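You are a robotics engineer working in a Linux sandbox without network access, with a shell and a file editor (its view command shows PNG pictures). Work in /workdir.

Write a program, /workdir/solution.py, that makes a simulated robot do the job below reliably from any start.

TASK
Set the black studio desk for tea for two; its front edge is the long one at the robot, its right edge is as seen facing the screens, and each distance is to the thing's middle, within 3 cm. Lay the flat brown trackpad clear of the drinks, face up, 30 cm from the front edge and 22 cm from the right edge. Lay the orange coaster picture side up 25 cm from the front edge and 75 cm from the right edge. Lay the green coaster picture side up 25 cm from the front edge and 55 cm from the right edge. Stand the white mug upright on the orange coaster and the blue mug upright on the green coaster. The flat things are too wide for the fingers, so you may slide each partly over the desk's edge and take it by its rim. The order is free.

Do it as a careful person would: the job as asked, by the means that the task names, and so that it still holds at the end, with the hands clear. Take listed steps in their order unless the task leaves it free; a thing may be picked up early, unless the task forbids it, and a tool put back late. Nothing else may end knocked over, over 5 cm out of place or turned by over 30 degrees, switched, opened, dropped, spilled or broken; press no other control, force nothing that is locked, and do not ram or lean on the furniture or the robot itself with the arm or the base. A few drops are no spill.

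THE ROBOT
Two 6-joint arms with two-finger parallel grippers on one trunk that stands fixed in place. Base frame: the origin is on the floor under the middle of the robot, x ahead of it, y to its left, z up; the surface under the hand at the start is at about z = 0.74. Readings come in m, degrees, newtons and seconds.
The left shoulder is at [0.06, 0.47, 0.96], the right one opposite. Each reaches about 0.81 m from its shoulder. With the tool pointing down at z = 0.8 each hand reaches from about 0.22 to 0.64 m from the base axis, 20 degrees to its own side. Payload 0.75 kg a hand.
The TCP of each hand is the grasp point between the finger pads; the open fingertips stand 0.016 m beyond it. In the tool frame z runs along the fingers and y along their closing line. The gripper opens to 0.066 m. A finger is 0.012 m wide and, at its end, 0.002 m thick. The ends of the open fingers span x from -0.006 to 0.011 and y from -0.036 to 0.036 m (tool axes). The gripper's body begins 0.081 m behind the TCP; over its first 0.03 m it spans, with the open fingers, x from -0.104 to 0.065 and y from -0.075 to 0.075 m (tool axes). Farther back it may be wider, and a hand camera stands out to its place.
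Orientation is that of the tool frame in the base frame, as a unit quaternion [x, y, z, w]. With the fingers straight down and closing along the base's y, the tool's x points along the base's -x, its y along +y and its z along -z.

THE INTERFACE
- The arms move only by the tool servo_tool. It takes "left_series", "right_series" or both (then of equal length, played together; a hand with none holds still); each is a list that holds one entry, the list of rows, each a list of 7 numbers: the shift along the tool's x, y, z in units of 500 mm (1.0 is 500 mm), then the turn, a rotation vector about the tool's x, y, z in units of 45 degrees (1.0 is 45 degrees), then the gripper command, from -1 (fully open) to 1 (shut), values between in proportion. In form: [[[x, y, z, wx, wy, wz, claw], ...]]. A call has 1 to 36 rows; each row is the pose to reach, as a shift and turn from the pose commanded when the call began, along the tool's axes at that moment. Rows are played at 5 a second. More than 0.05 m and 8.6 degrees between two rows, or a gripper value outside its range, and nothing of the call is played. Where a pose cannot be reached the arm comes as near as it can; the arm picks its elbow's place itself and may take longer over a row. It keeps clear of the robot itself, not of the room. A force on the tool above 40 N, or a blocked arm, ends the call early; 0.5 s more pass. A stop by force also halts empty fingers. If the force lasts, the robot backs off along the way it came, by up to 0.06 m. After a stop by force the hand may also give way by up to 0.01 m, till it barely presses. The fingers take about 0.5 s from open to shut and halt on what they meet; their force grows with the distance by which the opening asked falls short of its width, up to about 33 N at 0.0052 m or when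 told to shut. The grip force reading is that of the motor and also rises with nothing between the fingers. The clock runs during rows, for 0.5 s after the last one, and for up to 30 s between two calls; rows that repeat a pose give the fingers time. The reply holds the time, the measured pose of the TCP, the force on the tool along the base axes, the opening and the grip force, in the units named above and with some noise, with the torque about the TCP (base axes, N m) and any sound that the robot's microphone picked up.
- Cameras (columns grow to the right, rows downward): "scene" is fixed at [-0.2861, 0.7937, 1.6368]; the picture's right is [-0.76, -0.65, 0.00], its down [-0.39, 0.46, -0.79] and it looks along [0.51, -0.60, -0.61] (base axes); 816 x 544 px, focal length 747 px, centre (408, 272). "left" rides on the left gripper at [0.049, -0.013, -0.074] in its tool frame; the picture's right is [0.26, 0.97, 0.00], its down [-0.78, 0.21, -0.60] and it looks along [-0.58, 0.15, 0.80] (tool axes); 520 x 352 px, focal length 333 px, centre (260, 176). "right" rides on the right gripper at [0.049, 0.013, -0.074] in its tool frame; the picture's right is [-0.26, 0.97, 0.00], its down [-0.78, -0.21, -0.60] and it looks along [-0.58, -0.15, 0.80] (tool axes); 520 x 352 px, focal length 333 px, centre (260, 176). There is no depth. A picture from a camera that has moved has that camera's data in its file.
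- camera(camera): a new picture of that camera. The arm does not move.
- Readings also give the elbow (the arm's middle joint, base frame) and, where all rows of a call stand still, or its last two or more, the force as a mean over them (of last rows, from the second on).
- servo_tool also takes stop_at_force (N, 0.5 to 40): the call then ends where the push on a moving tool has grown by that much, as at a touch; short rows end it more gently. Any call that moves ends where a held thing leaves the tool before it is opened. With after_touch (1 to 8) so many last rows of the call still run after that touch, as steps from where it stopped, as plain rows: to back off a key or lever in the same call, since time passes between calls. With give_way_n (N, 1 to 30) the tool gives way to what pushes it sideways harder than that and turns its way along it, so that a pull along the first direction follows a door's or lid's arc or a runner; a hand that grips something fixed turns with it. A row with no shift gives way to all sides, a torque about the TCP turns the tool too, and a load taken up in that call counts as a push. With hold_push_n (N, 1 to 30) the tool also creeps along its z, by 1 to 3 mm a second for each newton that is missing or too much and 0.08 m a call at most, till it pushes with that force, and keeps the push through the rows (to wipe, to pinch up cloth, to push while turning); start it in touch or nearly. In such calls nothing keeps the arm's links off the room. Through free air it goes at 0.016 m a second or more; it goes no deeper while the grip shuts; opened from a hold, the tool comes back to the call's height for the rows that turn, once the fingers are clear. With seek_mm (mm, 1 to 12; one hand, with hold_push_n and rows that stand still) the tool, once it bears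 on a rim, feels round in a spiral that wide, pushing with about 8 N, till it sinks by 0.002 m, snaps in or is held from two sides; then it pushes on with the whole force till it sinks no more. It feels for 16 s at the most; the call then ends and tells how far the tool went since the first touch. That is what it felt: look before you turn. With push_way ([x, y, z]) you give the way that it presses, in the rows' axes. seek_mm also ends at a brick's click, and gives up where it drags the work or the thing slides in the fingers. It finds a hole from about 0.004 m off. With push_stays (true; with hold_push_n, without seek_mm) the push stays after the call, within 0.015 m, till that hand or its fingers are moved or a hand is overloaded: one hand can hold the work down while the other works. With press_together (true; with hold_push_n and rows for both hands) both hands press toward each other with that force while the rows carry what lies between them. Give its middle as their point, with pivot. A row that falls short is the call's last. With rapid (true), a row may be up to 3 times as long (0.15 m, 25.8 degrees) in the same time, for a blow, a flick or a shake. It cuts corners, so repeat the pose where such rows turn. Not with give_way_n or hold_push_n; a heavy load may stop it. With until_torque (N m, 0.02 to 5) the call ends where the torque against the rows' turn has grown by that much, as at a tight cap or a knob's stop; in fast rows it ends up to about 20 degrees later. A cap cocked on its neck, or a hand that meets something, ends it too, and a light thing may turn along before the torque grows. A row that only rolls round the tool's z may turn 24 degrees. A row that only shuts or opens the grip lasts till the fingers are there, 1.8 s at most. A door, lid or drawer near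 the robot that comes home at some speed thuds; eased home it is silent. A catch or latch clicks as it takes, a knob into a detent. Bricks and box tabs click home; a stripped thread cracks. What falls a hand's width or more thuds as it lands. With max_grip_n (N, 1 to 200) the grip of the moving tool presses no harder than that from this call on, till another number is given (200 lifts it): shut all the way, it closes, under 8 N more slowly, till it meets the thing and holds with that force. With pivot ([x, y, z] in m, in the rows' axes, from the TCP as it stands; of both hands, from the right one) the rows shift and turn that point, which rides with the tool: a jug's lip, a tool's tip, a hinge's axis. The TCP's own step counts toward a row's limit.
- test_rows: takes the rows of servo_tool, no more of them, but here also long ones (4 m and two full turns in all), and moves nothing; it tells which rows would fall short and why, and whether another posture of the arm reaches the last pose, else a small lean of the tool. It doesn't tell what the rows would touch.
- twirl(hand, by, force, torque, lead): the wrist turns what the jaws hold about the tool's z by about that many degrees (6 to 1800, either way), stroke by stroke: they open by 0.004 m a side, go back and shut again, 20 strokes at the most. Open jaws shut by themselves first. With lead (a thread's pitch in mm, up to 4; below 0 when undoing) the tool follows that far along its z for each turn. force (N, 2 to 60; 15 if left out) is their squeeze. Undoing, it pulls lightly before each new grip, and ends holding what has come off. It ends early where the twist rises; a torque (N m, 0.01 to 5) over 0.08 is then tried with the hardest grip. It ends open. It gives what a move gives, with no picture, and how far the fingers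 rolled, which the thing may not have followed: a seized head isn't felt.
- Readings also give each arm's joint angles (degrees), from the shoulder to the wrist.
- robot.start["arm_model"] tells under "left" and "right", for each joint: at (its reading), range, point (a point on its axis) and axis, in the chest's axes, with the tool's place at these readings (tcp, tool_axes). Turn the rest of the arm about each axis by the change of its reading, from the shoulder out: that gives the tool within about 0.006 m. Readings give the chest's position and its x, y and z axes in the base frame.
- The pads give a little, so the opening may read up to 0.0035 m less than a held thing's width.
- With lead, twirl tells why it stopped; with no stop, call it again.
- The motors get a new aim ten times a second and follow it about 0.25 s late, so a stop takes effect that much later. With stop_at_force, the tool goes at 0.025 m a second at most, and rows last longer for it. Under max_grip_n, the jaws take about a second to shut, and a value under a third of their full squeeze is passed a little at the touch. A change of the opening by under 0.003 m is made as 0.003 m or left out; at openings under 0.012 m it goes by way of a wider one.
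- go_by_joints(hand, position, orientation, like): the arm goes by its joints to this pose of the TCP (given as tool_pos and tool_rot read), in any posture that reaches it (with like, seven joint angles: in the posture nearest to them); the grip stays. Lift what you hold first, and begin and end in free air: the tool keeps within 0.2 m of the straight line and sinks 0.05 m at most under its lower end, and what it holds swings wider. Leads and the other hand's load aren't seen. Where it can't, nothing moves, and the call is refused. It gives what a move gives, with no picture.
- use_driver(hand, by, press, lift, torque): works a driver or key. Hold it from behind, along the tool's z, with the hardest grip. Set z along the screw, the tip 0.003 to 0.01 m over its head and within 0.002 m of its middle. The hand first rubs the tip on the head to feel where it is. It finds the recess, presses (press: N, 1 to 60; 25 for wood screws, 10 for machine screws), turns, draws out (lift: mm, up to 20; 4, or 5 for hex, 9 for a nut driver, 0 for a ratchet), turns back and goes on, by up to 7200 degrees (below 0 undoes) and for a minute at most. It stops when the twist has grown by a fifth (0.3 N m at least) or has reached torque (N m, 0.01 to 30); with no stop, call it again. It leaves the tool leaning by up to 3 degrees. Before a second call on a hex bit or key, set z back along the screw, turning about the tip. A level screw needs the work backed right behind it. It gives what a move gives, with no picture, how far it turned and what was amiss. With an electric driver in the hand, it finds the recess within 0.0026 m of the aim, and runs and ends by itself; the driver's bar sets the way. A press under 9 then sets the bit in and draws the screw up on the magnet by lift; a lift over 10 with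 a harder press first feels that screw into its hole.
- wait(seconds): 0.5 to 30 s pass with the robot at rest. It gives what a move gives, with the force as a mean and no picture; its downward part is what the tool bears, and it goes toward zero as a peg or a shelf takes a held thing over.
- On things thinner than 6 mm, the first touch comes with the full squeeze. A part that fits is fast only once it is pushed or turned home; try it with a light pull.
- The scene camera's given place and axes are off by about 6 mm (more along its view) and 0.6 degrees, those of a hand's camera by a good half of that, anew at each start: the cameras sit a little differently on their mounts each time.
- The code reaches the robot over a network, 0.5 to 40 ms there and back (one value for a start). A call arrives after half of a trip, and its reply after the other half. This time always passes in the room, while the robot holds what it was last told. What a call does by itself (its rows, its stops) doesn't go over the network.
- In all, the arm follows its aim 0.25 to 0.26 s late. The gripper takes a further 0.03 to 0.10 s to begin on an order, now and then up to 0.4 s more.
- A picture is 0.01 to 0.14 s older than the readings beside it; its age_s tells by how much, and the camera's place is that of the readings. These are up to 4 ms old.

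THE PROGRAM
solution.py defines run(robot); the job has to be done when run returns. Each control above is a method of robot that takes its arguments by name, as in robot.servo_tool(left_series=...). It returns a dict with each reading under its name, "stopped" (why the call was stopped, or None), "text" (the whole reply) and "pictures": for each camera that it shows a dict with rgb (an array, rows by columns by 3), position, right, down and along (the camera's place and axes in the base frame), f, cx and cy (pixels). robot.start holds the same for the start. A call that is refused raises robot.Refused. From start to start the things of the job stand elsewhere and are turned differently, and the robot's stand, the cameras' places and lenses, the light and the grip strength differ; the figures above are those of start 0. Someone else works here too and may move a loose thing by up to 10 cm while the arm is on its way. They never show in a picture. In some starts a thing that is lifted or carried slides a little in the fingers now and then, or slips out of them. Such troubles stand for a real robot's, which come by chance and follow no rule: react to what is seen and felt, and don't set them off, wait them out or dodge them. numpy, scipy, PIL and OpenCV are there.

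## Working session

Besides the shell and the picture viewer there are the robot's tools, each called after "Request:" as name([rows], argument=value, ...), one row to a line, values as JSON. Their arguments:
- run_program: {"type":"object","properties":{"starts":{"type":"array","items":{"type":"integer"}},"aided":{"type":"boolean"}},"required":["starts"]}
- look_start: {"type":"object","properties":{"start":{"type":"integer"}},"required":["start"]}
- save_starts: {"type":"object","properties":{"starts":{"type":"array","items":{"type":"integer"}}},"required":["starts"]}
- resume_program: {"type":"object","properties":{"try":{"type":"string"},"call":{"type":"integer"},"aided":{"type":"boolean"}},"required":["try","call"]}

Start 0 reads:
clock: 0.0
left_tool_pos: [0.3938, 0.1405, 0.9716]
left_tool_rot: [0.001, 1.0, 0.005, -0.004]
left_wrist_force: [0.0, 0.6, 0.5]
left_wrist_torque: [-0.03, -0.03, 0.01]
left_grip_width: 0.066
left_finger_force: 0.0
left_joint angles: [44.6, 23.5, 0.0, 74.1, 0.0, 83.1, 44.4]
left_elbow: [0.184, 0.3471, 1.2111]
right_tool_pos: [0.3828, -0.168, 0.9478]
right_tool_rot: [0.0, 1.0, -0.004, -0.004]
right_wrist_force: [-0.5, 0.3, -0.7]
right_wrist_torque: [-0.04, 0.0, 0.05]
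right_grip_width: 0.066
right_finger_force: 0.1
right_joint angles: [43.1, 19.1, 0.0, 85.7, 0.0, 75.9, 43.1]
right_elbow: [0.1731, -0.3639, 1.224]
chest position: [0.0002, -0.0, 0.9599]
chest axes: [[1.0, -0.0002, 0.0], [0.0002, 1.0, 0.0], [0.0, 0.0, 1.0]]
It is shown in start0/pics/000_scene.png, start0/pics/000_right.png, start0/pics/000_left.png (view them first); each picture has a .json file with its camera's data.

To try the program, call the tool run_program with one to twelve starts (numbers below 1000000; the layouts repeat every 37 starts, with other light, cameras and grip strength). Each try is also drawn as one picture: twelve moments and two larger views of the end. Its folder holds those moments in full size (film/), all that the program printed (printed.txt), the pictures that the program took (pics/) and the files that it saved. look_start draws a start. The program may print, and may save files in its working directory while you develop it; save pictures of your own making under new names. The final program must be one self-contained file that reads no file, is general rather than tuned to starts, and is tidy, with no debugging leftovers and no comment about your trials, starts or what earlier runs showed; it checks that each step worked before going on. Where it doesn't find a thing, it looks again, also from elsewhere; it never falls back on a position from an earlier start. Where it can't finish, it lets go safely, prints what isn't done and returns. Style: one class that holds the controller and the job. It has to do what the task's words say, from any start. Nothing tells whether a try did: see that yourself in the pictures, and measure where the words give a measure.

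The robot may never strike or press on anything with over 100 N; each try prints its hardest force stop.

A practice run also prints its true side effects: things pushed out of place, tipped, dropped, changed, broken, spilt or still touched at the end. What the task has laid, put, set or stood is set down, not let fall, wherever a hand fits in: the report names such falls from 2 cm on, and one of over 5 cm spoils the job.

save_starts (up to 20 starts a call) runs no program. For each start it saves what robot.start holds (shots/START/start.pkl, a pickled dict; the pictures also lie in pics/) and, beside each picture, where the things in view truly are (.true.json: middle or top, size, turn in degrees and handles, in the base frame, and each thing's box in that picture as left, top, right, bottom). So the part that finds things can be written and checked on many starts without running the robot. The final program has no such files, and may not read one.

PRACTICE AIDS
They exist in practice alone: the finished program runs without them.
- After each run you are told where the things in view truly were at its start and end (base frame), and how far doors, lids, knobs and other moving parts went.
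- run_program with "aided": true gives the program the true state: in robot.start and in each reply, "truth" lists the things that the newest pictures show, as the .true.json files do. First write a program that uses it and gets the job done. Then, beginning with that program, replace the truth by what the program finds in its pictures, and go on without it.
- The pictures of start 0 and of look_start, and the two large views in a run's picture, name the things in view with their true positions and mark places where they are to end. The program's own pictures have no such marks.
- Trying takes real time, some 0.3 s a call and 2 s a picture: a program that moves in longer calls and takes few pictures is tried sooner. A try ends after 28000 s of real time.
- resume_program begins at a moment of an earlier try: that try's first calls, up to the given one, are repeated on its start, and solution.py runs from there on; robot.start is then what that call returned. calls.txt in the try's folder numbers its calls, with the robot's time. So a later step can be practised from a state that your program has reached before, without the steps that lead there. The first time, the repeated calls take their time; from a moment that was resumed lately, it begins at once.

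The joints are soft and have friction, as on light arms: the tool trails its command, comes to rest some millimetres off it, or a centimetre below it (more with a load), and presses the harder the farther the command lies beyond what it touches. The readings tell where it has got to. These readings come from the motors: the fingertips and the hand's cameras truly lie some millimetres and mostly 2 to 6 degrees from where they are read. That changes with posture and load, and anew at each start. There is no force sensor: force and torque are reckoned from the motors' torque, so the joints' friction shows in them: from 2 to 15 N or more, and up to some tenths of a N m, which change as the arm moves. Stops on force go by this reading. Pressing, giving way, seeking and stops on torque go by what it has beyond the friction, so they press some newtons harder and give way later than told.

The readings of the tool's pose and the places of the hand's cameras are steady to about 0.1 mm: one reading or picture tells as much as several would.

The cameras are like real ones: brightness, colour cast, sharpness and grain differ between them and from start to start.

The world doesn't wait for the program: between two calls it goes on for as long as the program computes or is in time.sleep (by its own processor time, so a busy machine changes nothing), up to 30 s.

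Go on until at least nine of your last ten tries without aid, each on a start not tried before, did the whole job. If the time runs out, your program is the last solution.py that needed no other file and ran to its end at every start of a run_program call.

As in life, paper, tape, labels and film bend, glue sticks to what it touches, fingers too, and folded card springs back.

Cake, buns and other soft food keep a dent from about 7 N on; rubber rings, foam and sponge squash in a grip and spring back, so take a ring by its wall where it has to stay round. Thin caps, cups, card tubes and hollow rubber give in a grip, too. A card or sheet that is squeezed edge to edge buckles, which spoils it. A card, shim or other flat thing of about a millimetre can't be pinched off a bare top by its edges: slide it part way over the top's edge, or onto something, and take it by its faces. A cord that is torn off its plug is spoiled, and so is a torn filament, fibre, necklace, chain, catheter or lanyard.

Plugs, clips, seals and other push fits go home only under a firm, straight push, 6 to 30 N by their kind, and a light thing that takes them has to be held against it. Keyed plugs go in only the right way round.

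```bash
cd /workdir; ls -laR . | head -60; nproc; python3 -V; cat start0/pics/*.json
```

```text
.:
total 16
drwxr-xr-x  4 agent agent 4096 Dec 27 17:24 .
drwxr-xr-x 22 root  root  4096 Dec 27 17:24 ..
drwxr-xr-x  2 agent agent 4096 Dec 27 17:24 pics
drwxr-xr-x  3 agent agent 4096 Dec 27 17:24 start0

./pics:
total 8
drwxr-xr-x 2 agent agent 4096 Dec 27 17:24 .
drwxr-xr-x 4 agent agent 4096 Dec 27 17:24 ..

./start0:
total 12
drwxr-xr-x 3 agent agent 4096 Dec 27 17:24 .
drwxr-xr-x 4 agent agent 4096 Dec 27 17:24 ..
drwxr-xr-x 2 agent agent 4096 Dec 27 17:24 pics

./start0/pics:
total 1216
drwxr-xr-x 2 agent agent   4096 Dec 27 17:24 .
drwxr-xr-x 3 agent agent   4096 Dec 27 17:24 ..
-rw-r--r-- 1 agent agent    198 Jan  1  1970 000_left.json
-rw-r--r-- 1 agent agent 239441 Jan  1  1970 000_left.png
-rw-r--r-- 1 agent agent    194 Jan  1  1970 000_right.json
-rw-r--r-- 1 agent agent 247316 Jan  1  1970 000_right.png
-rw-r--r-- 1 agent agent    200 Jan  1  1970 000_scene.json
-rw-r--r-- 1 agent agent 730702 Jan  1  1970 000_scene.png
2
Python 3.13.15
{"position": [0.3452, 0.1264, 1.0456], "right": [-0.2543, 0.9671, 0.0114], "down": [0.7814, 0.1985, 0.5917], "along": [0.5699, 0.1594, -0.8061], "f": 332.8, "cx": 260.0, "cy": 176.0, "age_s": 0.033}{"position": [0.3354, -0.155, 1.0233], "right": [0.2558, 0.9667, -0.0102], "down": [0.78, -0.2, 0.593], "along": [0.5711, -0.1596, -0.8052], "f": 332.8, "cx": 260.0, "cy": 176.0, "age_s": 0.024}{"position": [-0.2861, 0.7937, 1.6368], "right": [-0.7621, -0.6475, 0.0], "down": [-0.3941, 0.4639, -0.7934], "along": [0.5137, -0.6046, -0.6087], "f": 747.3, "cx": 408.0, "cy": 272.0, "age_s": 0.072}
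```

View /workdir/start0/pics/000_scene.png

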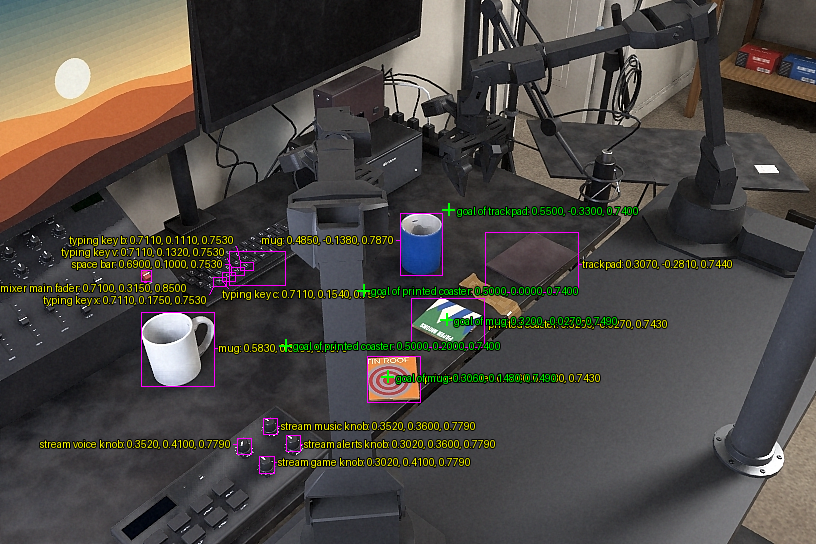

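View /workdir/start0/pics/000_left.png

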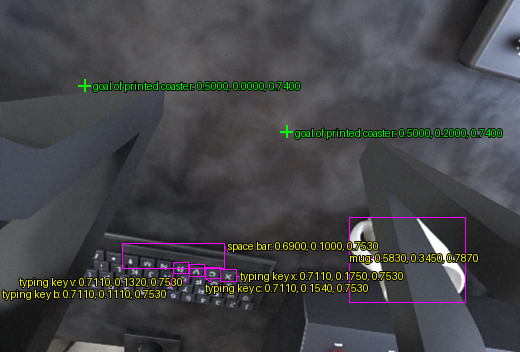

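View /workdir/start0/pics/000_right.png

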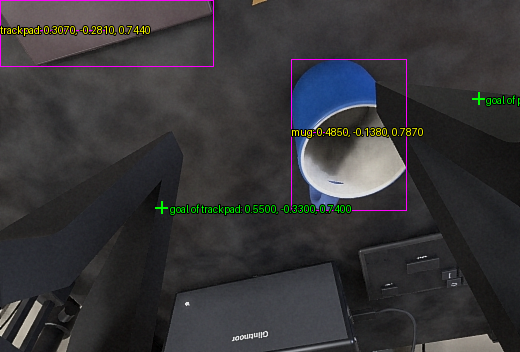

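Request:
save_starts(starts=[0,1,2,3,4,5,6,7,8,9,10,11,12,13,14,15,16,17,18,19])

```text
shots/0: start.pkl, pics/000_scene.true.json, pics/000_right.true.json, pics/000_left.true.json
shots/1: start.pkl, pics/000_scene.true.json, pics/000_right.true.json, pics/000_left.true.json
shots/2: start.pkl, pics/000_scene.true.json, pics/000_right.true.json, pics/000_left.true.json
shots/3: start.pkl, pics/000_scene.true.json, pics/000_right.true.json, pics/000_left.true.json
shots/4: start.pkl, pics/000_scene.true.json, pics/000_right.true.json, pics/000_left.true.json
shots/5: start.pkl, pics/000_scene.true.json, pics/000_right.true.json, pics/000_left.true.json
shots/6: start.pkl, pics/000_scene.true.json, pics/000_right.true.json, pics/000_left.true.json
shots/7: start.pkl, pics/000_scene.true.json, pics/000_right.true.json, pics/000_left.true.json
shots/8: start.pkl, pics/000_scene.true.json, pics/000_right.true.json, pics/000_left.true.json
shots/9: start.pkl, pics/000_scene.true.json, pics/000_right.true.json, pics/000_left.true.json
shots/10: start.pkl, pics/000_scene.true.json, pics/000_right.true.json, pics/000_left.true.json
shots/11: start.pkl, pics/000_scene.true.json, pics/000_right.true.json, pics/000_left.true.json
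shots/12: start.pkl, pics/000_scene.true.json, pics/000_right.true.json, pics/000_left.true.json
shots/13: start.pkl, pics/000_scene.true.json, pics/000_right.true.json, pics/000_left.true.json
shots/14: start.pkl, pics/000_scene.true.json, pics/000_right.true.json, pics/000_left.true.json
shots/15: start.pkl, pics/000_scene.true.json, pics/000_right.true.json, pics/000_left.true.json
shots/16: start.pkl, pics/000_scene.true.json, pics/000_right.true.json, pics/000_left.true.json
shots/17: start.pkl, pics/000_scene.true.json, pics/000_right.true.json, pics/000_left.true.json
shots/18: start.pkl, pics/000_scene.true.json, pics/000_right.true.json, pics/000_left.true.json
shots/19: start.pkl, pics/000_scene.true.json, pics/000_right.true.json, pics/000_left.true.json
```

Request:
look_start(start=1)

```text
clock: 0.0
left_tool_pos: [0.3656, 0.2038, 1.047]
left_tool_rot: [0.001, 1.0, 0.004, -0.004]
left_wrist_force: [-0.2, -0.9, -0.2]
left_wrist_torque: [0.01, -0.01, 0.03]
left_grip_width: 0.066
left_finger_force: 0.0
left_joint angles: [41.0, 9.4, 0.0, 80.6, 0.0, 90.8, 40.9]
left_elbow: [0.1411, 0.3991, 1.2458]
right_tool_pos: [0.3351, -0.1124, 0.9883]
right_tool_rot: [0.0, 1.0, -0.006, -0.004]
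right_wrist_force: [0.7, 0.3, 1.1]
right_wrist_torque: [0.0, -0.02, 0.01]
right_grip_width: 0.066
right_finger_force: 0.0
right_joint angles: [52.4, 19.5, 0.0, 77.2, 0.0, 84.2, 52.3]
right_elbow: [0.1552, -0.346, 1.2232]
chest position: [-0.0001, 0.0001, 0.9601]
chest axes: [[1.0, -0.0002, 0.0], [0.0002, 1.0, 0.0], [0.0, 0.0, 1.0]]
pictures: runs/002_start1/pics/000_scene.png, runs/002_start1/pics/000_right.png, runs/002_start1/pics/000_left.png
```

Request:
save_starts(starts=[20,21,22,23,24,25,26,27,28,29,30,31,32,33,34,35,36])

```text
shots/20: start.pkl, pics/000_scene.true.json, pics/000_right.true.json, pics/000_left.true.json
shots/21: start.pkl, pics/000_scene.true.json, pics/000_right.true.json, pics/000_left.true.json
shots/22: start.pkl, pics/000_scene.true.json, pics/000_right.true.json, pics/000_left.true.json
shots/23: start.pkl, pics/000_scene.true.json, pics/000_right.true.json, pics/000_left.true.json
shots/24: start.pkl, pics/000_scene.true.json, pics/000_right.true.json, pics/000_left.true.json
shots/25: start.pkl, pics/000_scene.true.json, pics/000_right.true.json, pics/000_left.true.json
shots/26: start.pkl, pics/000_scene.true.json, pics/000_right.true.json, pics/000_left.true.json
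shots/27: start.pkl, pics/000_scene.true.json, pics/000_right.true.json, pics/000_left.true.json
shots/28: start.pkl, pics/000_scene.true.json, pics/000_right.true.json, pics/000_left.true.json
shots/29: start.pkl, pics/000_scene.true.json, pics/000_right.true.json, pics/000_left.true.json
shots/30: start.pkl, pics/000_scene.true.json, pics/000_right.true.json, pics/000_left.true.json
shots/31: start.pkl, pics/000_scene.true.json, pics/000_right.true.json, pics/000_left.true.json
shots/32: start.pkl, pics/000_scene.true.json, pics/000_right.true.json, pics/000_left.true.json
shots/33: start.pkl, pics/000_scene.true.json, pics/000_right.true.json, pics/000_left.true.json
shots/34: start.pkl, pics/000_scene.true.json, pics/000_right.true.json, pics/000_left.true.json
shots/35: start.pkl, pics/000_scene.true.json, pics/000_right.true.json, pics/000_left.true.json
shots/36: start.pkl, pics/000_scene.true.json, pics/000_right.true.json, pics/000_left.true.json
```

```bash
cd /workdir; ls -R shots/0 runs; cat shots/0/pics/*.true.json; python3 -c "
import pickle
d=pickle.load(open('shots/0/start.pkl','rb'))
for k,v in d.items():
    if k=='pictures':
        for c,p in v.items(): print(c,{a:(b if a!='rgb' else b.shape) for a,b in p.items()})
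    else: print(k,repr(v))
"
```

```text
runs:
002_start1

runs/002_start1:
pics

runs/002_start1/pics:
000_left.json
000_left.png
000_right.json
000_right.png
000_scene.json
000_scene.png

shots/0:
pics
start.pkl

shots/0/pics:
000_left.json
000_left.png
000_left.true.json
000_right.json
000_right.png
000_right.true.json
000_scene.json
000_scene.png
000_scene.true.json
{"time_s": 0.0, "things": [{"name": "trackpad", "centre": [0.307, -0.281, 0.744], "size": [0.16, 0.115, 0.008], "yaw": -93.0, "tilt": 0, "foot_top_z": [0.74, 0.748]}, {"name": "studio desk top", "top": [0.605, 0.09, 0.74], "size": [1.24, 0.68], "yaw": -90.0}, {"name": "printed coaster", "centre": [0.306, 0.148, 0.743], "size": [0.095, 0.095, 0.006], "yaw": -136.0, "tilt": 0, "foot_top_z": [0.74, 0.746]}, {"name": "printed coaster", "centre": [0.32, -0.027, 0.743], "size": [0.095, 0.095, 0.006], "yaw": 5.0, "tilt": 0, "foot_top_z": [0.74, 0.746]}, {"name": "mug", "centre": [0.583, 0.345, 0.787], "size": [0.116, 0.078, 0.095], "yaw": -98.0, "tilt": 0, "foot_top_z": [0.74, 0.835], "handles": [[0.575, 0.292, 0.795]], "box": [349, 217, 465, 302]}, {"name": "mug", "centre": [0.485, -0.138, 0.787], "size": [0.116, 0.078, 0.095], "yaw": -29.0, "tilt": 0, "foot_top_z": [0.74, 0.835], "handles": [[0.532, -0.163, 0.795]]}, {"name": "stream music knob", "centre": [0.352, 0.36, 0.779], "handles": [[0.352, 0.36, 0.78]], "moves": "turns", "axis": [0.0, 0.0, -1.0], "pivot": [0.352, 0.36, 0.77], "now": 135.0, "shut_open": [0.0, 270.0]}, {"name": "stream alerts knob", "centre": [0.302, 0.36, 0.779], "handles": [[0.302, 0.36, 0.78]], "moves": "turns", "axis": [0.0, 0.0, -1.0], "pivot": [0.302, 0.36, 0.77], "now": 135.0, "shut_open": [0.0, 270.0]}, {"name": "stream voice knob", "centre": [0.352, 0.41, 0.779], "handles": [[0.352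, 0.41, 0.78]], "moves": "turns", "axis": [0.0, 0.0, -1.0], "pivot": [0.352, 0.41, 0.77], "now": 0.0, "shut_open": [0.0, 270.0]}, {"name": "stream game knob", "centre": [0.302, 0.41, 0.779], "handles": [[0.302, 0.41, 0.78]], "moves": "turns", "axis": [0.0, 0.0, -1.0], "pivot": [0.302, 0.41, 0.77], "now": 135.0, "shut_open": [0.0, 270.0]}, {"name": "space bar", "centre": [0.69, 0.1, 0.753], "handles": [[0.69, 0.1, 0.755]], "moves": "slides", "axis": [0.0, 0.0, -1.0], "now": -0.0, "shut_open": [0.0, 0.003], "box": [122, 243, 224, 268]}, {"name": "mixer main fader", "centre": [0.71, 0.315, 0.85], "handles": [[0.709, 0.315, 0.851]], "moves": "slides", "axis": [0.84, 0.0, 0.54], "now": -0.0, "shut_open": [0.0, 0.06]}, {"name": "typing key v", "centre": [0.711, 0.132, 0.753], "handles": [[0.711, 0.132, 0.755]], "moves": "slides", "axis": [0.0, 0.0, -1.0], "now": -0.0, "shut_open": [0.0, 0.002], "box": [189, 264, 204, 276]}, {"name": "typing key c", "centre": [0.711, 0.154, 0.753], "handles": [[0.711, 0.154, 0.755]], "moves": "slides", "axis": [0.0, 0.0, -1.0], "now": -0.0, "shut_open": [0.0, 0.002], "box": [205, 267, 220, 278]}, {"name": "typing key b", "centre": [0.711, 0.111, 0.753], "handles": [[0.711, 0.111, 0.755]], "moves": "slides", "axis": [0.0, 0.0, -1.0], "now": -0.0, "shut_open": [0.0, 0.002], "box": [173, 262, 188, 273]}, {"name": "typing key x", "centre": [0.711, 0.175, 0.753], "handles": [[0.711, 0.175, 0.755]], "moves": "slides", "axis": [0.0, 0.0, -1.0], "now": -0.0, "shut_open": [0.0, 0.002], "box": [220, 269, 236, 281]}]}{"time_s": 0.0, "things": [{"name": "trackpad", "centre": [0.307, -0.281, 0.744], "size": [0.16, 0.115, 0.008], "yaw": -93.0, "tilt": 0, "foot_top_z": [0.74, 0.748], "box": [0, 0, 213, 66]}, {"name": "studio desk top", "top": [0.605, 0.09, 0.74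], "size": [1.24, 0.68], "yaw": -90.0}, {"name": "printed coaster", "centre": [0.306, 0.148, 0.743], "size": [0.095, 0.095, 0.006], "yaw": -136.0, "tilt": 0, "foot_top_z": [0.74, 0.746]}, {"name": "printed coaster", "centre": [0.32, -0.027, 0.743], "size": [0.095, 0.095, 0.006], "yaw": 5.0, "tilt": 0, "foot_top_z": [0.74, 0.746]}, {"name": "mug", "centre": [0.583, 0.345, 0.787], "size": [0.116, 0.078, 0.095], "yaw": -98.0, "tilt": 0, "foot_top_z": [0.74, 0.835], "handles": [[0.575, 0.292, 0.795]]}, {"name": "mug", "centre": [0.485, -0.138, 0.787], "size": [0.116, 0.078, 0.095], "yaw": -29.0, "tilt": 0, "foot_top_z": [0.74, 0.835], "handles": [[0.532, -0.163, 0.795]], "box": [291, 59, 406, 210]}, {"name": "stream music knob", "centre": [0.352, 0.36, 0.779], "handles": [[0.352, 0.36, 0.78]], "moves": "turns", "axis": [0.0, 0.0, -1.0], "pivot": [0.352, 0.36, 0.77], "now": 135.0, "shut_open": [0.0, 270.0]}, {"name": "stream alerts knob", "centre": [0.302, 0.36, 0.779], "handles": [[0.302, 0.36, 0.78]], "moves": "turns", "axis": [0.0, 0.0, -1.0], "pivot": [0.302, 0.36, 0.77], "now": 135.0, "shut_open": [0.0, 270.0]}, {"name": "stream voice knob", "centre": [0.352, 0.41, 0.779], "handles": [[0.352, 0.41, 0.78]], "moves": "turns", "axis": [0.0, 0.0, -1.0], "pivot": [0.352, 0.41, 0.77], "now": 0.0, "shut_open": [0.0, 270.0]}, {"name": "stream game knob", "centre": [0.302, 0.41, 0.779], "handles": [[0.302, 0.41, 0.78]], "moves": "turns", "axis": [0.0, 0.0, -1.0], "pivot": [0.302, 0.41, 0.77], "now": 135.0, "shut_open": [0.0, 270.0]}, {"name": "space bar", "centre": [0.69, 0.1, 0.753], "handles": [[0.69, 0.1, 0.755]], "moves": "slides", "axis": [0.0, 0.0, -1.0], "now": -0.0, "shut_open": [0.0, 0.003]}, {"name": "mixer main fader", "centre": [0.71, 0.315, 0.85], "handles": [[0.709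, 0.315, 0.851]], "moves": "slides", "axis": [0.84, 0.0, 0.54], "now": -0.0, "shut_open": [0.0, 0.06]}, {"name": "typing key v", "centre": [0.711, 0.132, 0.753], "handles": [[0.711, 0.132, 0.755]], "moves": "slides", "axis": [0.0, 0.0, -1.0], "now": -0.0, "shut_open": [0.0, 0.002]}, {"name": "typing key c", "centre": [0.711, 0.154, 0.753], "handles": [[0.711, 0.154, 0.755]], "moves": "slides", "axis": [0.0, 0.0, -1.0], "now": -0.0, "shut_open": [0.0, 0.002]}, {"name": "typing key b", "centre": [0.711, 0.111, 0.753], "handles": [[0.711, 0.111, 0.755]], "moves": "slides", "axis": [0.0, 0.0, -1.0], "now": -0.0, "shut_open": [0.0, 0.002]}, {"name": "typing key x", "centre": [0.711, 0.175, 0.753], "handles": [[0.711, 0.175, 0.755]], "moves": "slides", "axis": [0.0, 0.0, -1.0], "now": -0.0, "shut_open": [0.0, 0.002]}]}{"time_s": 0.0, "things": [{"name": "trackpad", "centre": [0.307, -0.281, 0.744], "size": [0.16, 0.115, 0.008], "yaw": -93.0, "tilt": 0, "foot_top_z": [0.74, 0.748], "box": [485, 232, 578, 292]}, {"name": "studio desk top", "top": [0.605, 0.09, 0.74], "size": [1.24, 0.68], "yaw": -90.0}, {"name": "printed coaster", "centre": [0.306, 0.148, 0.743], "size": [0.095, 0.095, 0.006], "yaw": -136.0, "tilt": 0, "foot_top_z": [0.74, 0.746], "box": [367, 356, 420, 402]}, {"name": "printed coaster", "centre": [0.32, -0.027, 0.743], "size": [0.095, 0.095, 0.006], "yaw": 5.0, "tilt": 0, "foot_top_z": [0.74, 0.746], "box": [411, 298, 484, 347]}, {"name": "mug", "centre": [0.583, 0.345, 0.787], "size": [0.116, 0.078, 0.095], "yaw": -98.0, "tilt": 0, "foot_top_z": [0.74, 0.835], "handles": [[0.575, 0.292, 0.795]], "box": [141, 312, 214, 386]}, {"name": "mug", "centre": [0.485, -0.138, 0.787], "size": [0.116, 0.078, 0.095], "yaw": -29.0, "tilt": 0, "foot_top_z": [0.74, 0.835], "handles":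 [[0.532, -0.163, 0.795]], "box": [400, 213, 442, 275]}, {"name": "stream music knob", "centre": [0.352, 0.36, 0.779], "handles": [[0.352, 0.36, 0.78]], "moves": "turns", "axis": [0.0, 0.0, -1.0], "pivot": [0.352, 0.36, 0.77], "now": 135.0, "shut_open": [0.0, 270.0], "box": [263, 418, 277, 434]}, {"name": "stream alerts knob", "centre": [0.302, 0.36, 0.779], "handles": [[0.302, 0.36, 0.78]], "moves": "turns", "axis": [0.0, 0.0, -1.0], "pivot": [0.302, 0.36, 0.77], "now": 135.0, "shut_open": [0.0, 270.0], "box": [286, 435, 300, 451]}, {"name": "stream voice knob", "centre": [0.352, 0.41, 0.779], "handles": [[0.352, 0.41, 0.78]], "moves": "turns", "axis": [0.0, 0.0, -1.0], "pivot": [0.352, 0.41, 0.77], "now": 0.0, "shut_open": [0.0, 270.0], "box": [237, 438, 251, 454]}, {"name": "stream game knob", "centre": [0.302, 0.41, 0.779], "handles": [[0.302, 0.41, 0.78]], "moves": "turns", "axis": [0.0, 0.0, -1.0], "pivot": [0.302, 0.41, 0.77], "now": 135.0, "shut_open": [0.0, 270.0], "box": [259, 456, 274, 473]}, {"name": "space bar", "centre": [0.69, 0.1, 0.753], "handles": [[0.69, 0.1, 0.755]], "moves": "slides", "axis": [0.0, 0.0, -1.0], "now": -0.0, "shut_open": [0.0, 0.003], "box": [229, 251, 285, 285]}, {"name": "mixer main fader", "centre": [0.71, 0.315, 0.85], "handles": [[0.709, 0.315, 0.851]], "moves": "slides", "axis": [0.84, 0.0, 0.54], "now": -0.0, "shut_open": [0.0, 0.06], "box": [141, 270, 151, 281]}, {"name": "typing key v", "centre": [0.711, 0.132, 0.753], "handles": [[0.711, 0.132, 0.755]], "moves": "slides", "axis": [0.0, 0.0, -1.0], "now": -0.0, "shut_open": [0.0, 0.002], "box": [231, 267, 244, 275]}, {"name": "typing key c", "centre": [0.711, 0.154, 0.753], "handles": [[0.711, 0.154, 0.755]], "moves": "slides", "axis": [0.0, 0.0, -1.0], "now": -0.0, "shut_open":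 [0.0, 0.002], "box": [222, 272, 235, 281]}, {"name": "typing key b", "centre": [0.711, 0.111, 0.753], "handles": [[0.711, 0.111, 0.755]], "moves": "slides", "axis": [0.0, 0.0, -1.0], "now": -0.0, "shut_open": [0.0, 0.002], "box": [240, 262, 253, 270]}, {"name": "typing key x", "centre": [0.711, 0.175, 0.753], "handles": [[0.711, 0.175, 0.755]], "moves": "slides", "axis": [0.0, 0.0, -1.0], "now": -0.0, "shut_open": [0.0, 0.002], "box": [213, 277, 226, 286]}]}stopped None
text 'clock: 0.0\nleft_tool_pos: [0.3938, 0.1405, 0.9716]\nleft_tool_rot: [0.001, 1.0, 0.005, -0.004]\nleft_wrist_force: [0.0, 0.6, 0.5]\nleft_wrist_torque: [-0.03, -0.03, 0.01]\nleft_grip_width: 0.066\nleft_finger_force: 0.0\nleft_joint angles: [44.6, 23.5, 0.0, 74.1, 0.0, 83.1, 44.4]\nleft_elbow: [0.184, 0.3471, 1.2111]\nright_tool_pos: [0.3828, -0.168, 0.9478]\nright_tool_rot: [0.0, 1.0, -0.004, -0.004]\nright_wrist_force: [-0.5, 0.3, -0.7]\nright_wrist_torque: [-0.04, 0.0, 0.05]\nright_grip_width: 0.066\nright_finger_force: 0.1\nright_joint angles: [43.1, 19.1, 0.0, 85.7, 0.0, 75.9, 43.1]\nright_elbow: [0.1731, -0.3639, 1.224]\nchest position: [0.0002, -0.0, 0.9599]\nchest axes: [[1.0, -0.0002, 0.0], [0.0002, 1.0, 0.0], [0.0, 0.0, 1.0]]'
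clock 0.0
left_tool_pos [0.3938, 0.1405, 0.9716]
left_tool_rot [0.001, 1.0, 0.005, -0.004]
left_wrist_force [0.0, 0.6, 0.5]
left_wrist_torque [-0.03, -0.03, 0.01]
left_grip_width 0.066
left_finger_force 0.0
left_joint angles [44.6, 23.5, 0.0, 74.1, 0.0, 83.1, 44.4]
left_elbow [0.184, 0.3471, 1.2111]
right_tool_pos [0.3828, -0.168, 0.9478]
right_tool_rot [0.0, 1.0, -0.004, -0.004]
right_wrist_force [-0.5, 0.3, -0.7]
right_wrist_torque [-0.04, 0.0, 0.05]
right_grip_width 0.066
right_finger_force 0.1
right_joint angles [43.1, 19.1, 0.0, 85.7, 0.0, 75.9, 43.1]
right_elbow [0.1731, -0.3639, 1.224]
chest position [0.0002, -0.0, 0.9599]
chest axes [[1.0, -0.0002, 0.0], [0.0002, 1.0, 0.0], [0.0, 0.0, 1.0]]
scene {'position': array([-0.2861,  0.7937,  1.6368]), 'right': array([-0.7621, -0.6475,  0.    ]), 'down': array([-0.3941,  0.4639, -0.7934]), 'along': array([ 0.5137, -0.6046, -0.6087]), 'f': 747.3, 'cx': 408.0, 'cy': 272.0, 'age_s': 0.072, 'rgb': (544, 816, 3)}
right {'position': array([ 0.3354, -0.155 ,  1.0233]), 'right': array([ 0.2558,  0.9667, -0.0102]), 'down': array([ 0.78 , -0.2  ,  0.593]), 'along': array([ 0.5711, -0.1596, -0.8052]), 'f': 332.8, 'cx': 260.0, 'cy': 176.0, 'age_s': 0.024, 'rgb': (352, 520, 3)}
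left {'position': array([0.3452, 0.1264, 1.0456]), 'right': array([-0.2543,  0.9671,  0.0114]), 'down': array([0.7814, 0.1985, 0.5917]), 'along': array([ 0.5699,  0.1594, -0.8061]), 'f': 332.8, 'cx': 260.0, 'cy': 176.0, 'age_s': 0.033, 'rgb': (352, 520, 3)}
arm_model {'left': {'at': [44.61, 23.54, 0.0, 74.12, 0.01, 83.15, 44.44], 'range': [[-175.0, 175.0], [-104.0, 70.0], [0.0, 0.0], [2.0, 178.0], [-175.0, 175.0], [-105.0, 126.0], [-175.0, 175.0]], 'point': [[0.06, 0.47, -0.048], [0.06, 0.47, 0.0], [0.06, 0.47, 0.0], [0.1842, 0.3475, 0.2513], [0.3253, 0.2083, 0.2246], [0.3958, 0.1387, 0.2113], [0.3948, 0.1397, 0.1066]], 'axis': [[0.0, 0.0, -1.0], [0.7023, 0.7119, 0.0], [0.0, 0.0, 0.0], [0.7023, 0.7119, 0.0], [-0.7056, 0.696, 0.1332], [0.7022, 0.7119, -0.0003], [0.0101, -0.0097, 0.9999]], 'slides': [False, False, False, False, False, False, False], 'tcp': [0.3939, 0.1406, 0.0116], 'tool_axes': [[-1.0, 0.0021, 0.0094], [0.0022, 1.0, 0.0096], [-0.0094, 0.0097, -0.9999]]}, 'right': {'at': [43.12, 19.1, 0.0, 85.67, -0.02, 75.93, 43.08], 'range': [[-175.0, 175.0], [-104.0, 70.0], [0.0, 0.0], [2.0, 178.0], [-175.0, 175.0], [-105.0, 126.0], [-175.0, 175.0]], 'point': [[0.06, -0.47, -0.0481], [0.06, -0.47, 0.0], [0.06, -0.47, 0.0], [0.1727, -0.3644, 0.264], [0.3139, -0.2322, 0.213], [0.3845, -0.1661, 0.1875], [0.3835, -0.167, 0.0828]], 'axis': [[0.0, 0.0, 1.0], [-0.6836, 0.7299, 0.0], [0.0, 0.0, 0.0], [-0.6836, 0.7299, 0.0], [0.7058, 0.661, -0.2549], [-0.6836, 0.7298, -0.0003], [-0.0087, -0.0086, -0.9999]], 'slides': [False, False, False, False, False, False, False], 'tcp': [0.3828, -0.1678, -0.0122], 'tool_axes': [[-1.0, 0.0, 0.008], [-0.0001, 1.0, -0.0086], [-0.008, -0.0086, -0.9999]]}}
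```

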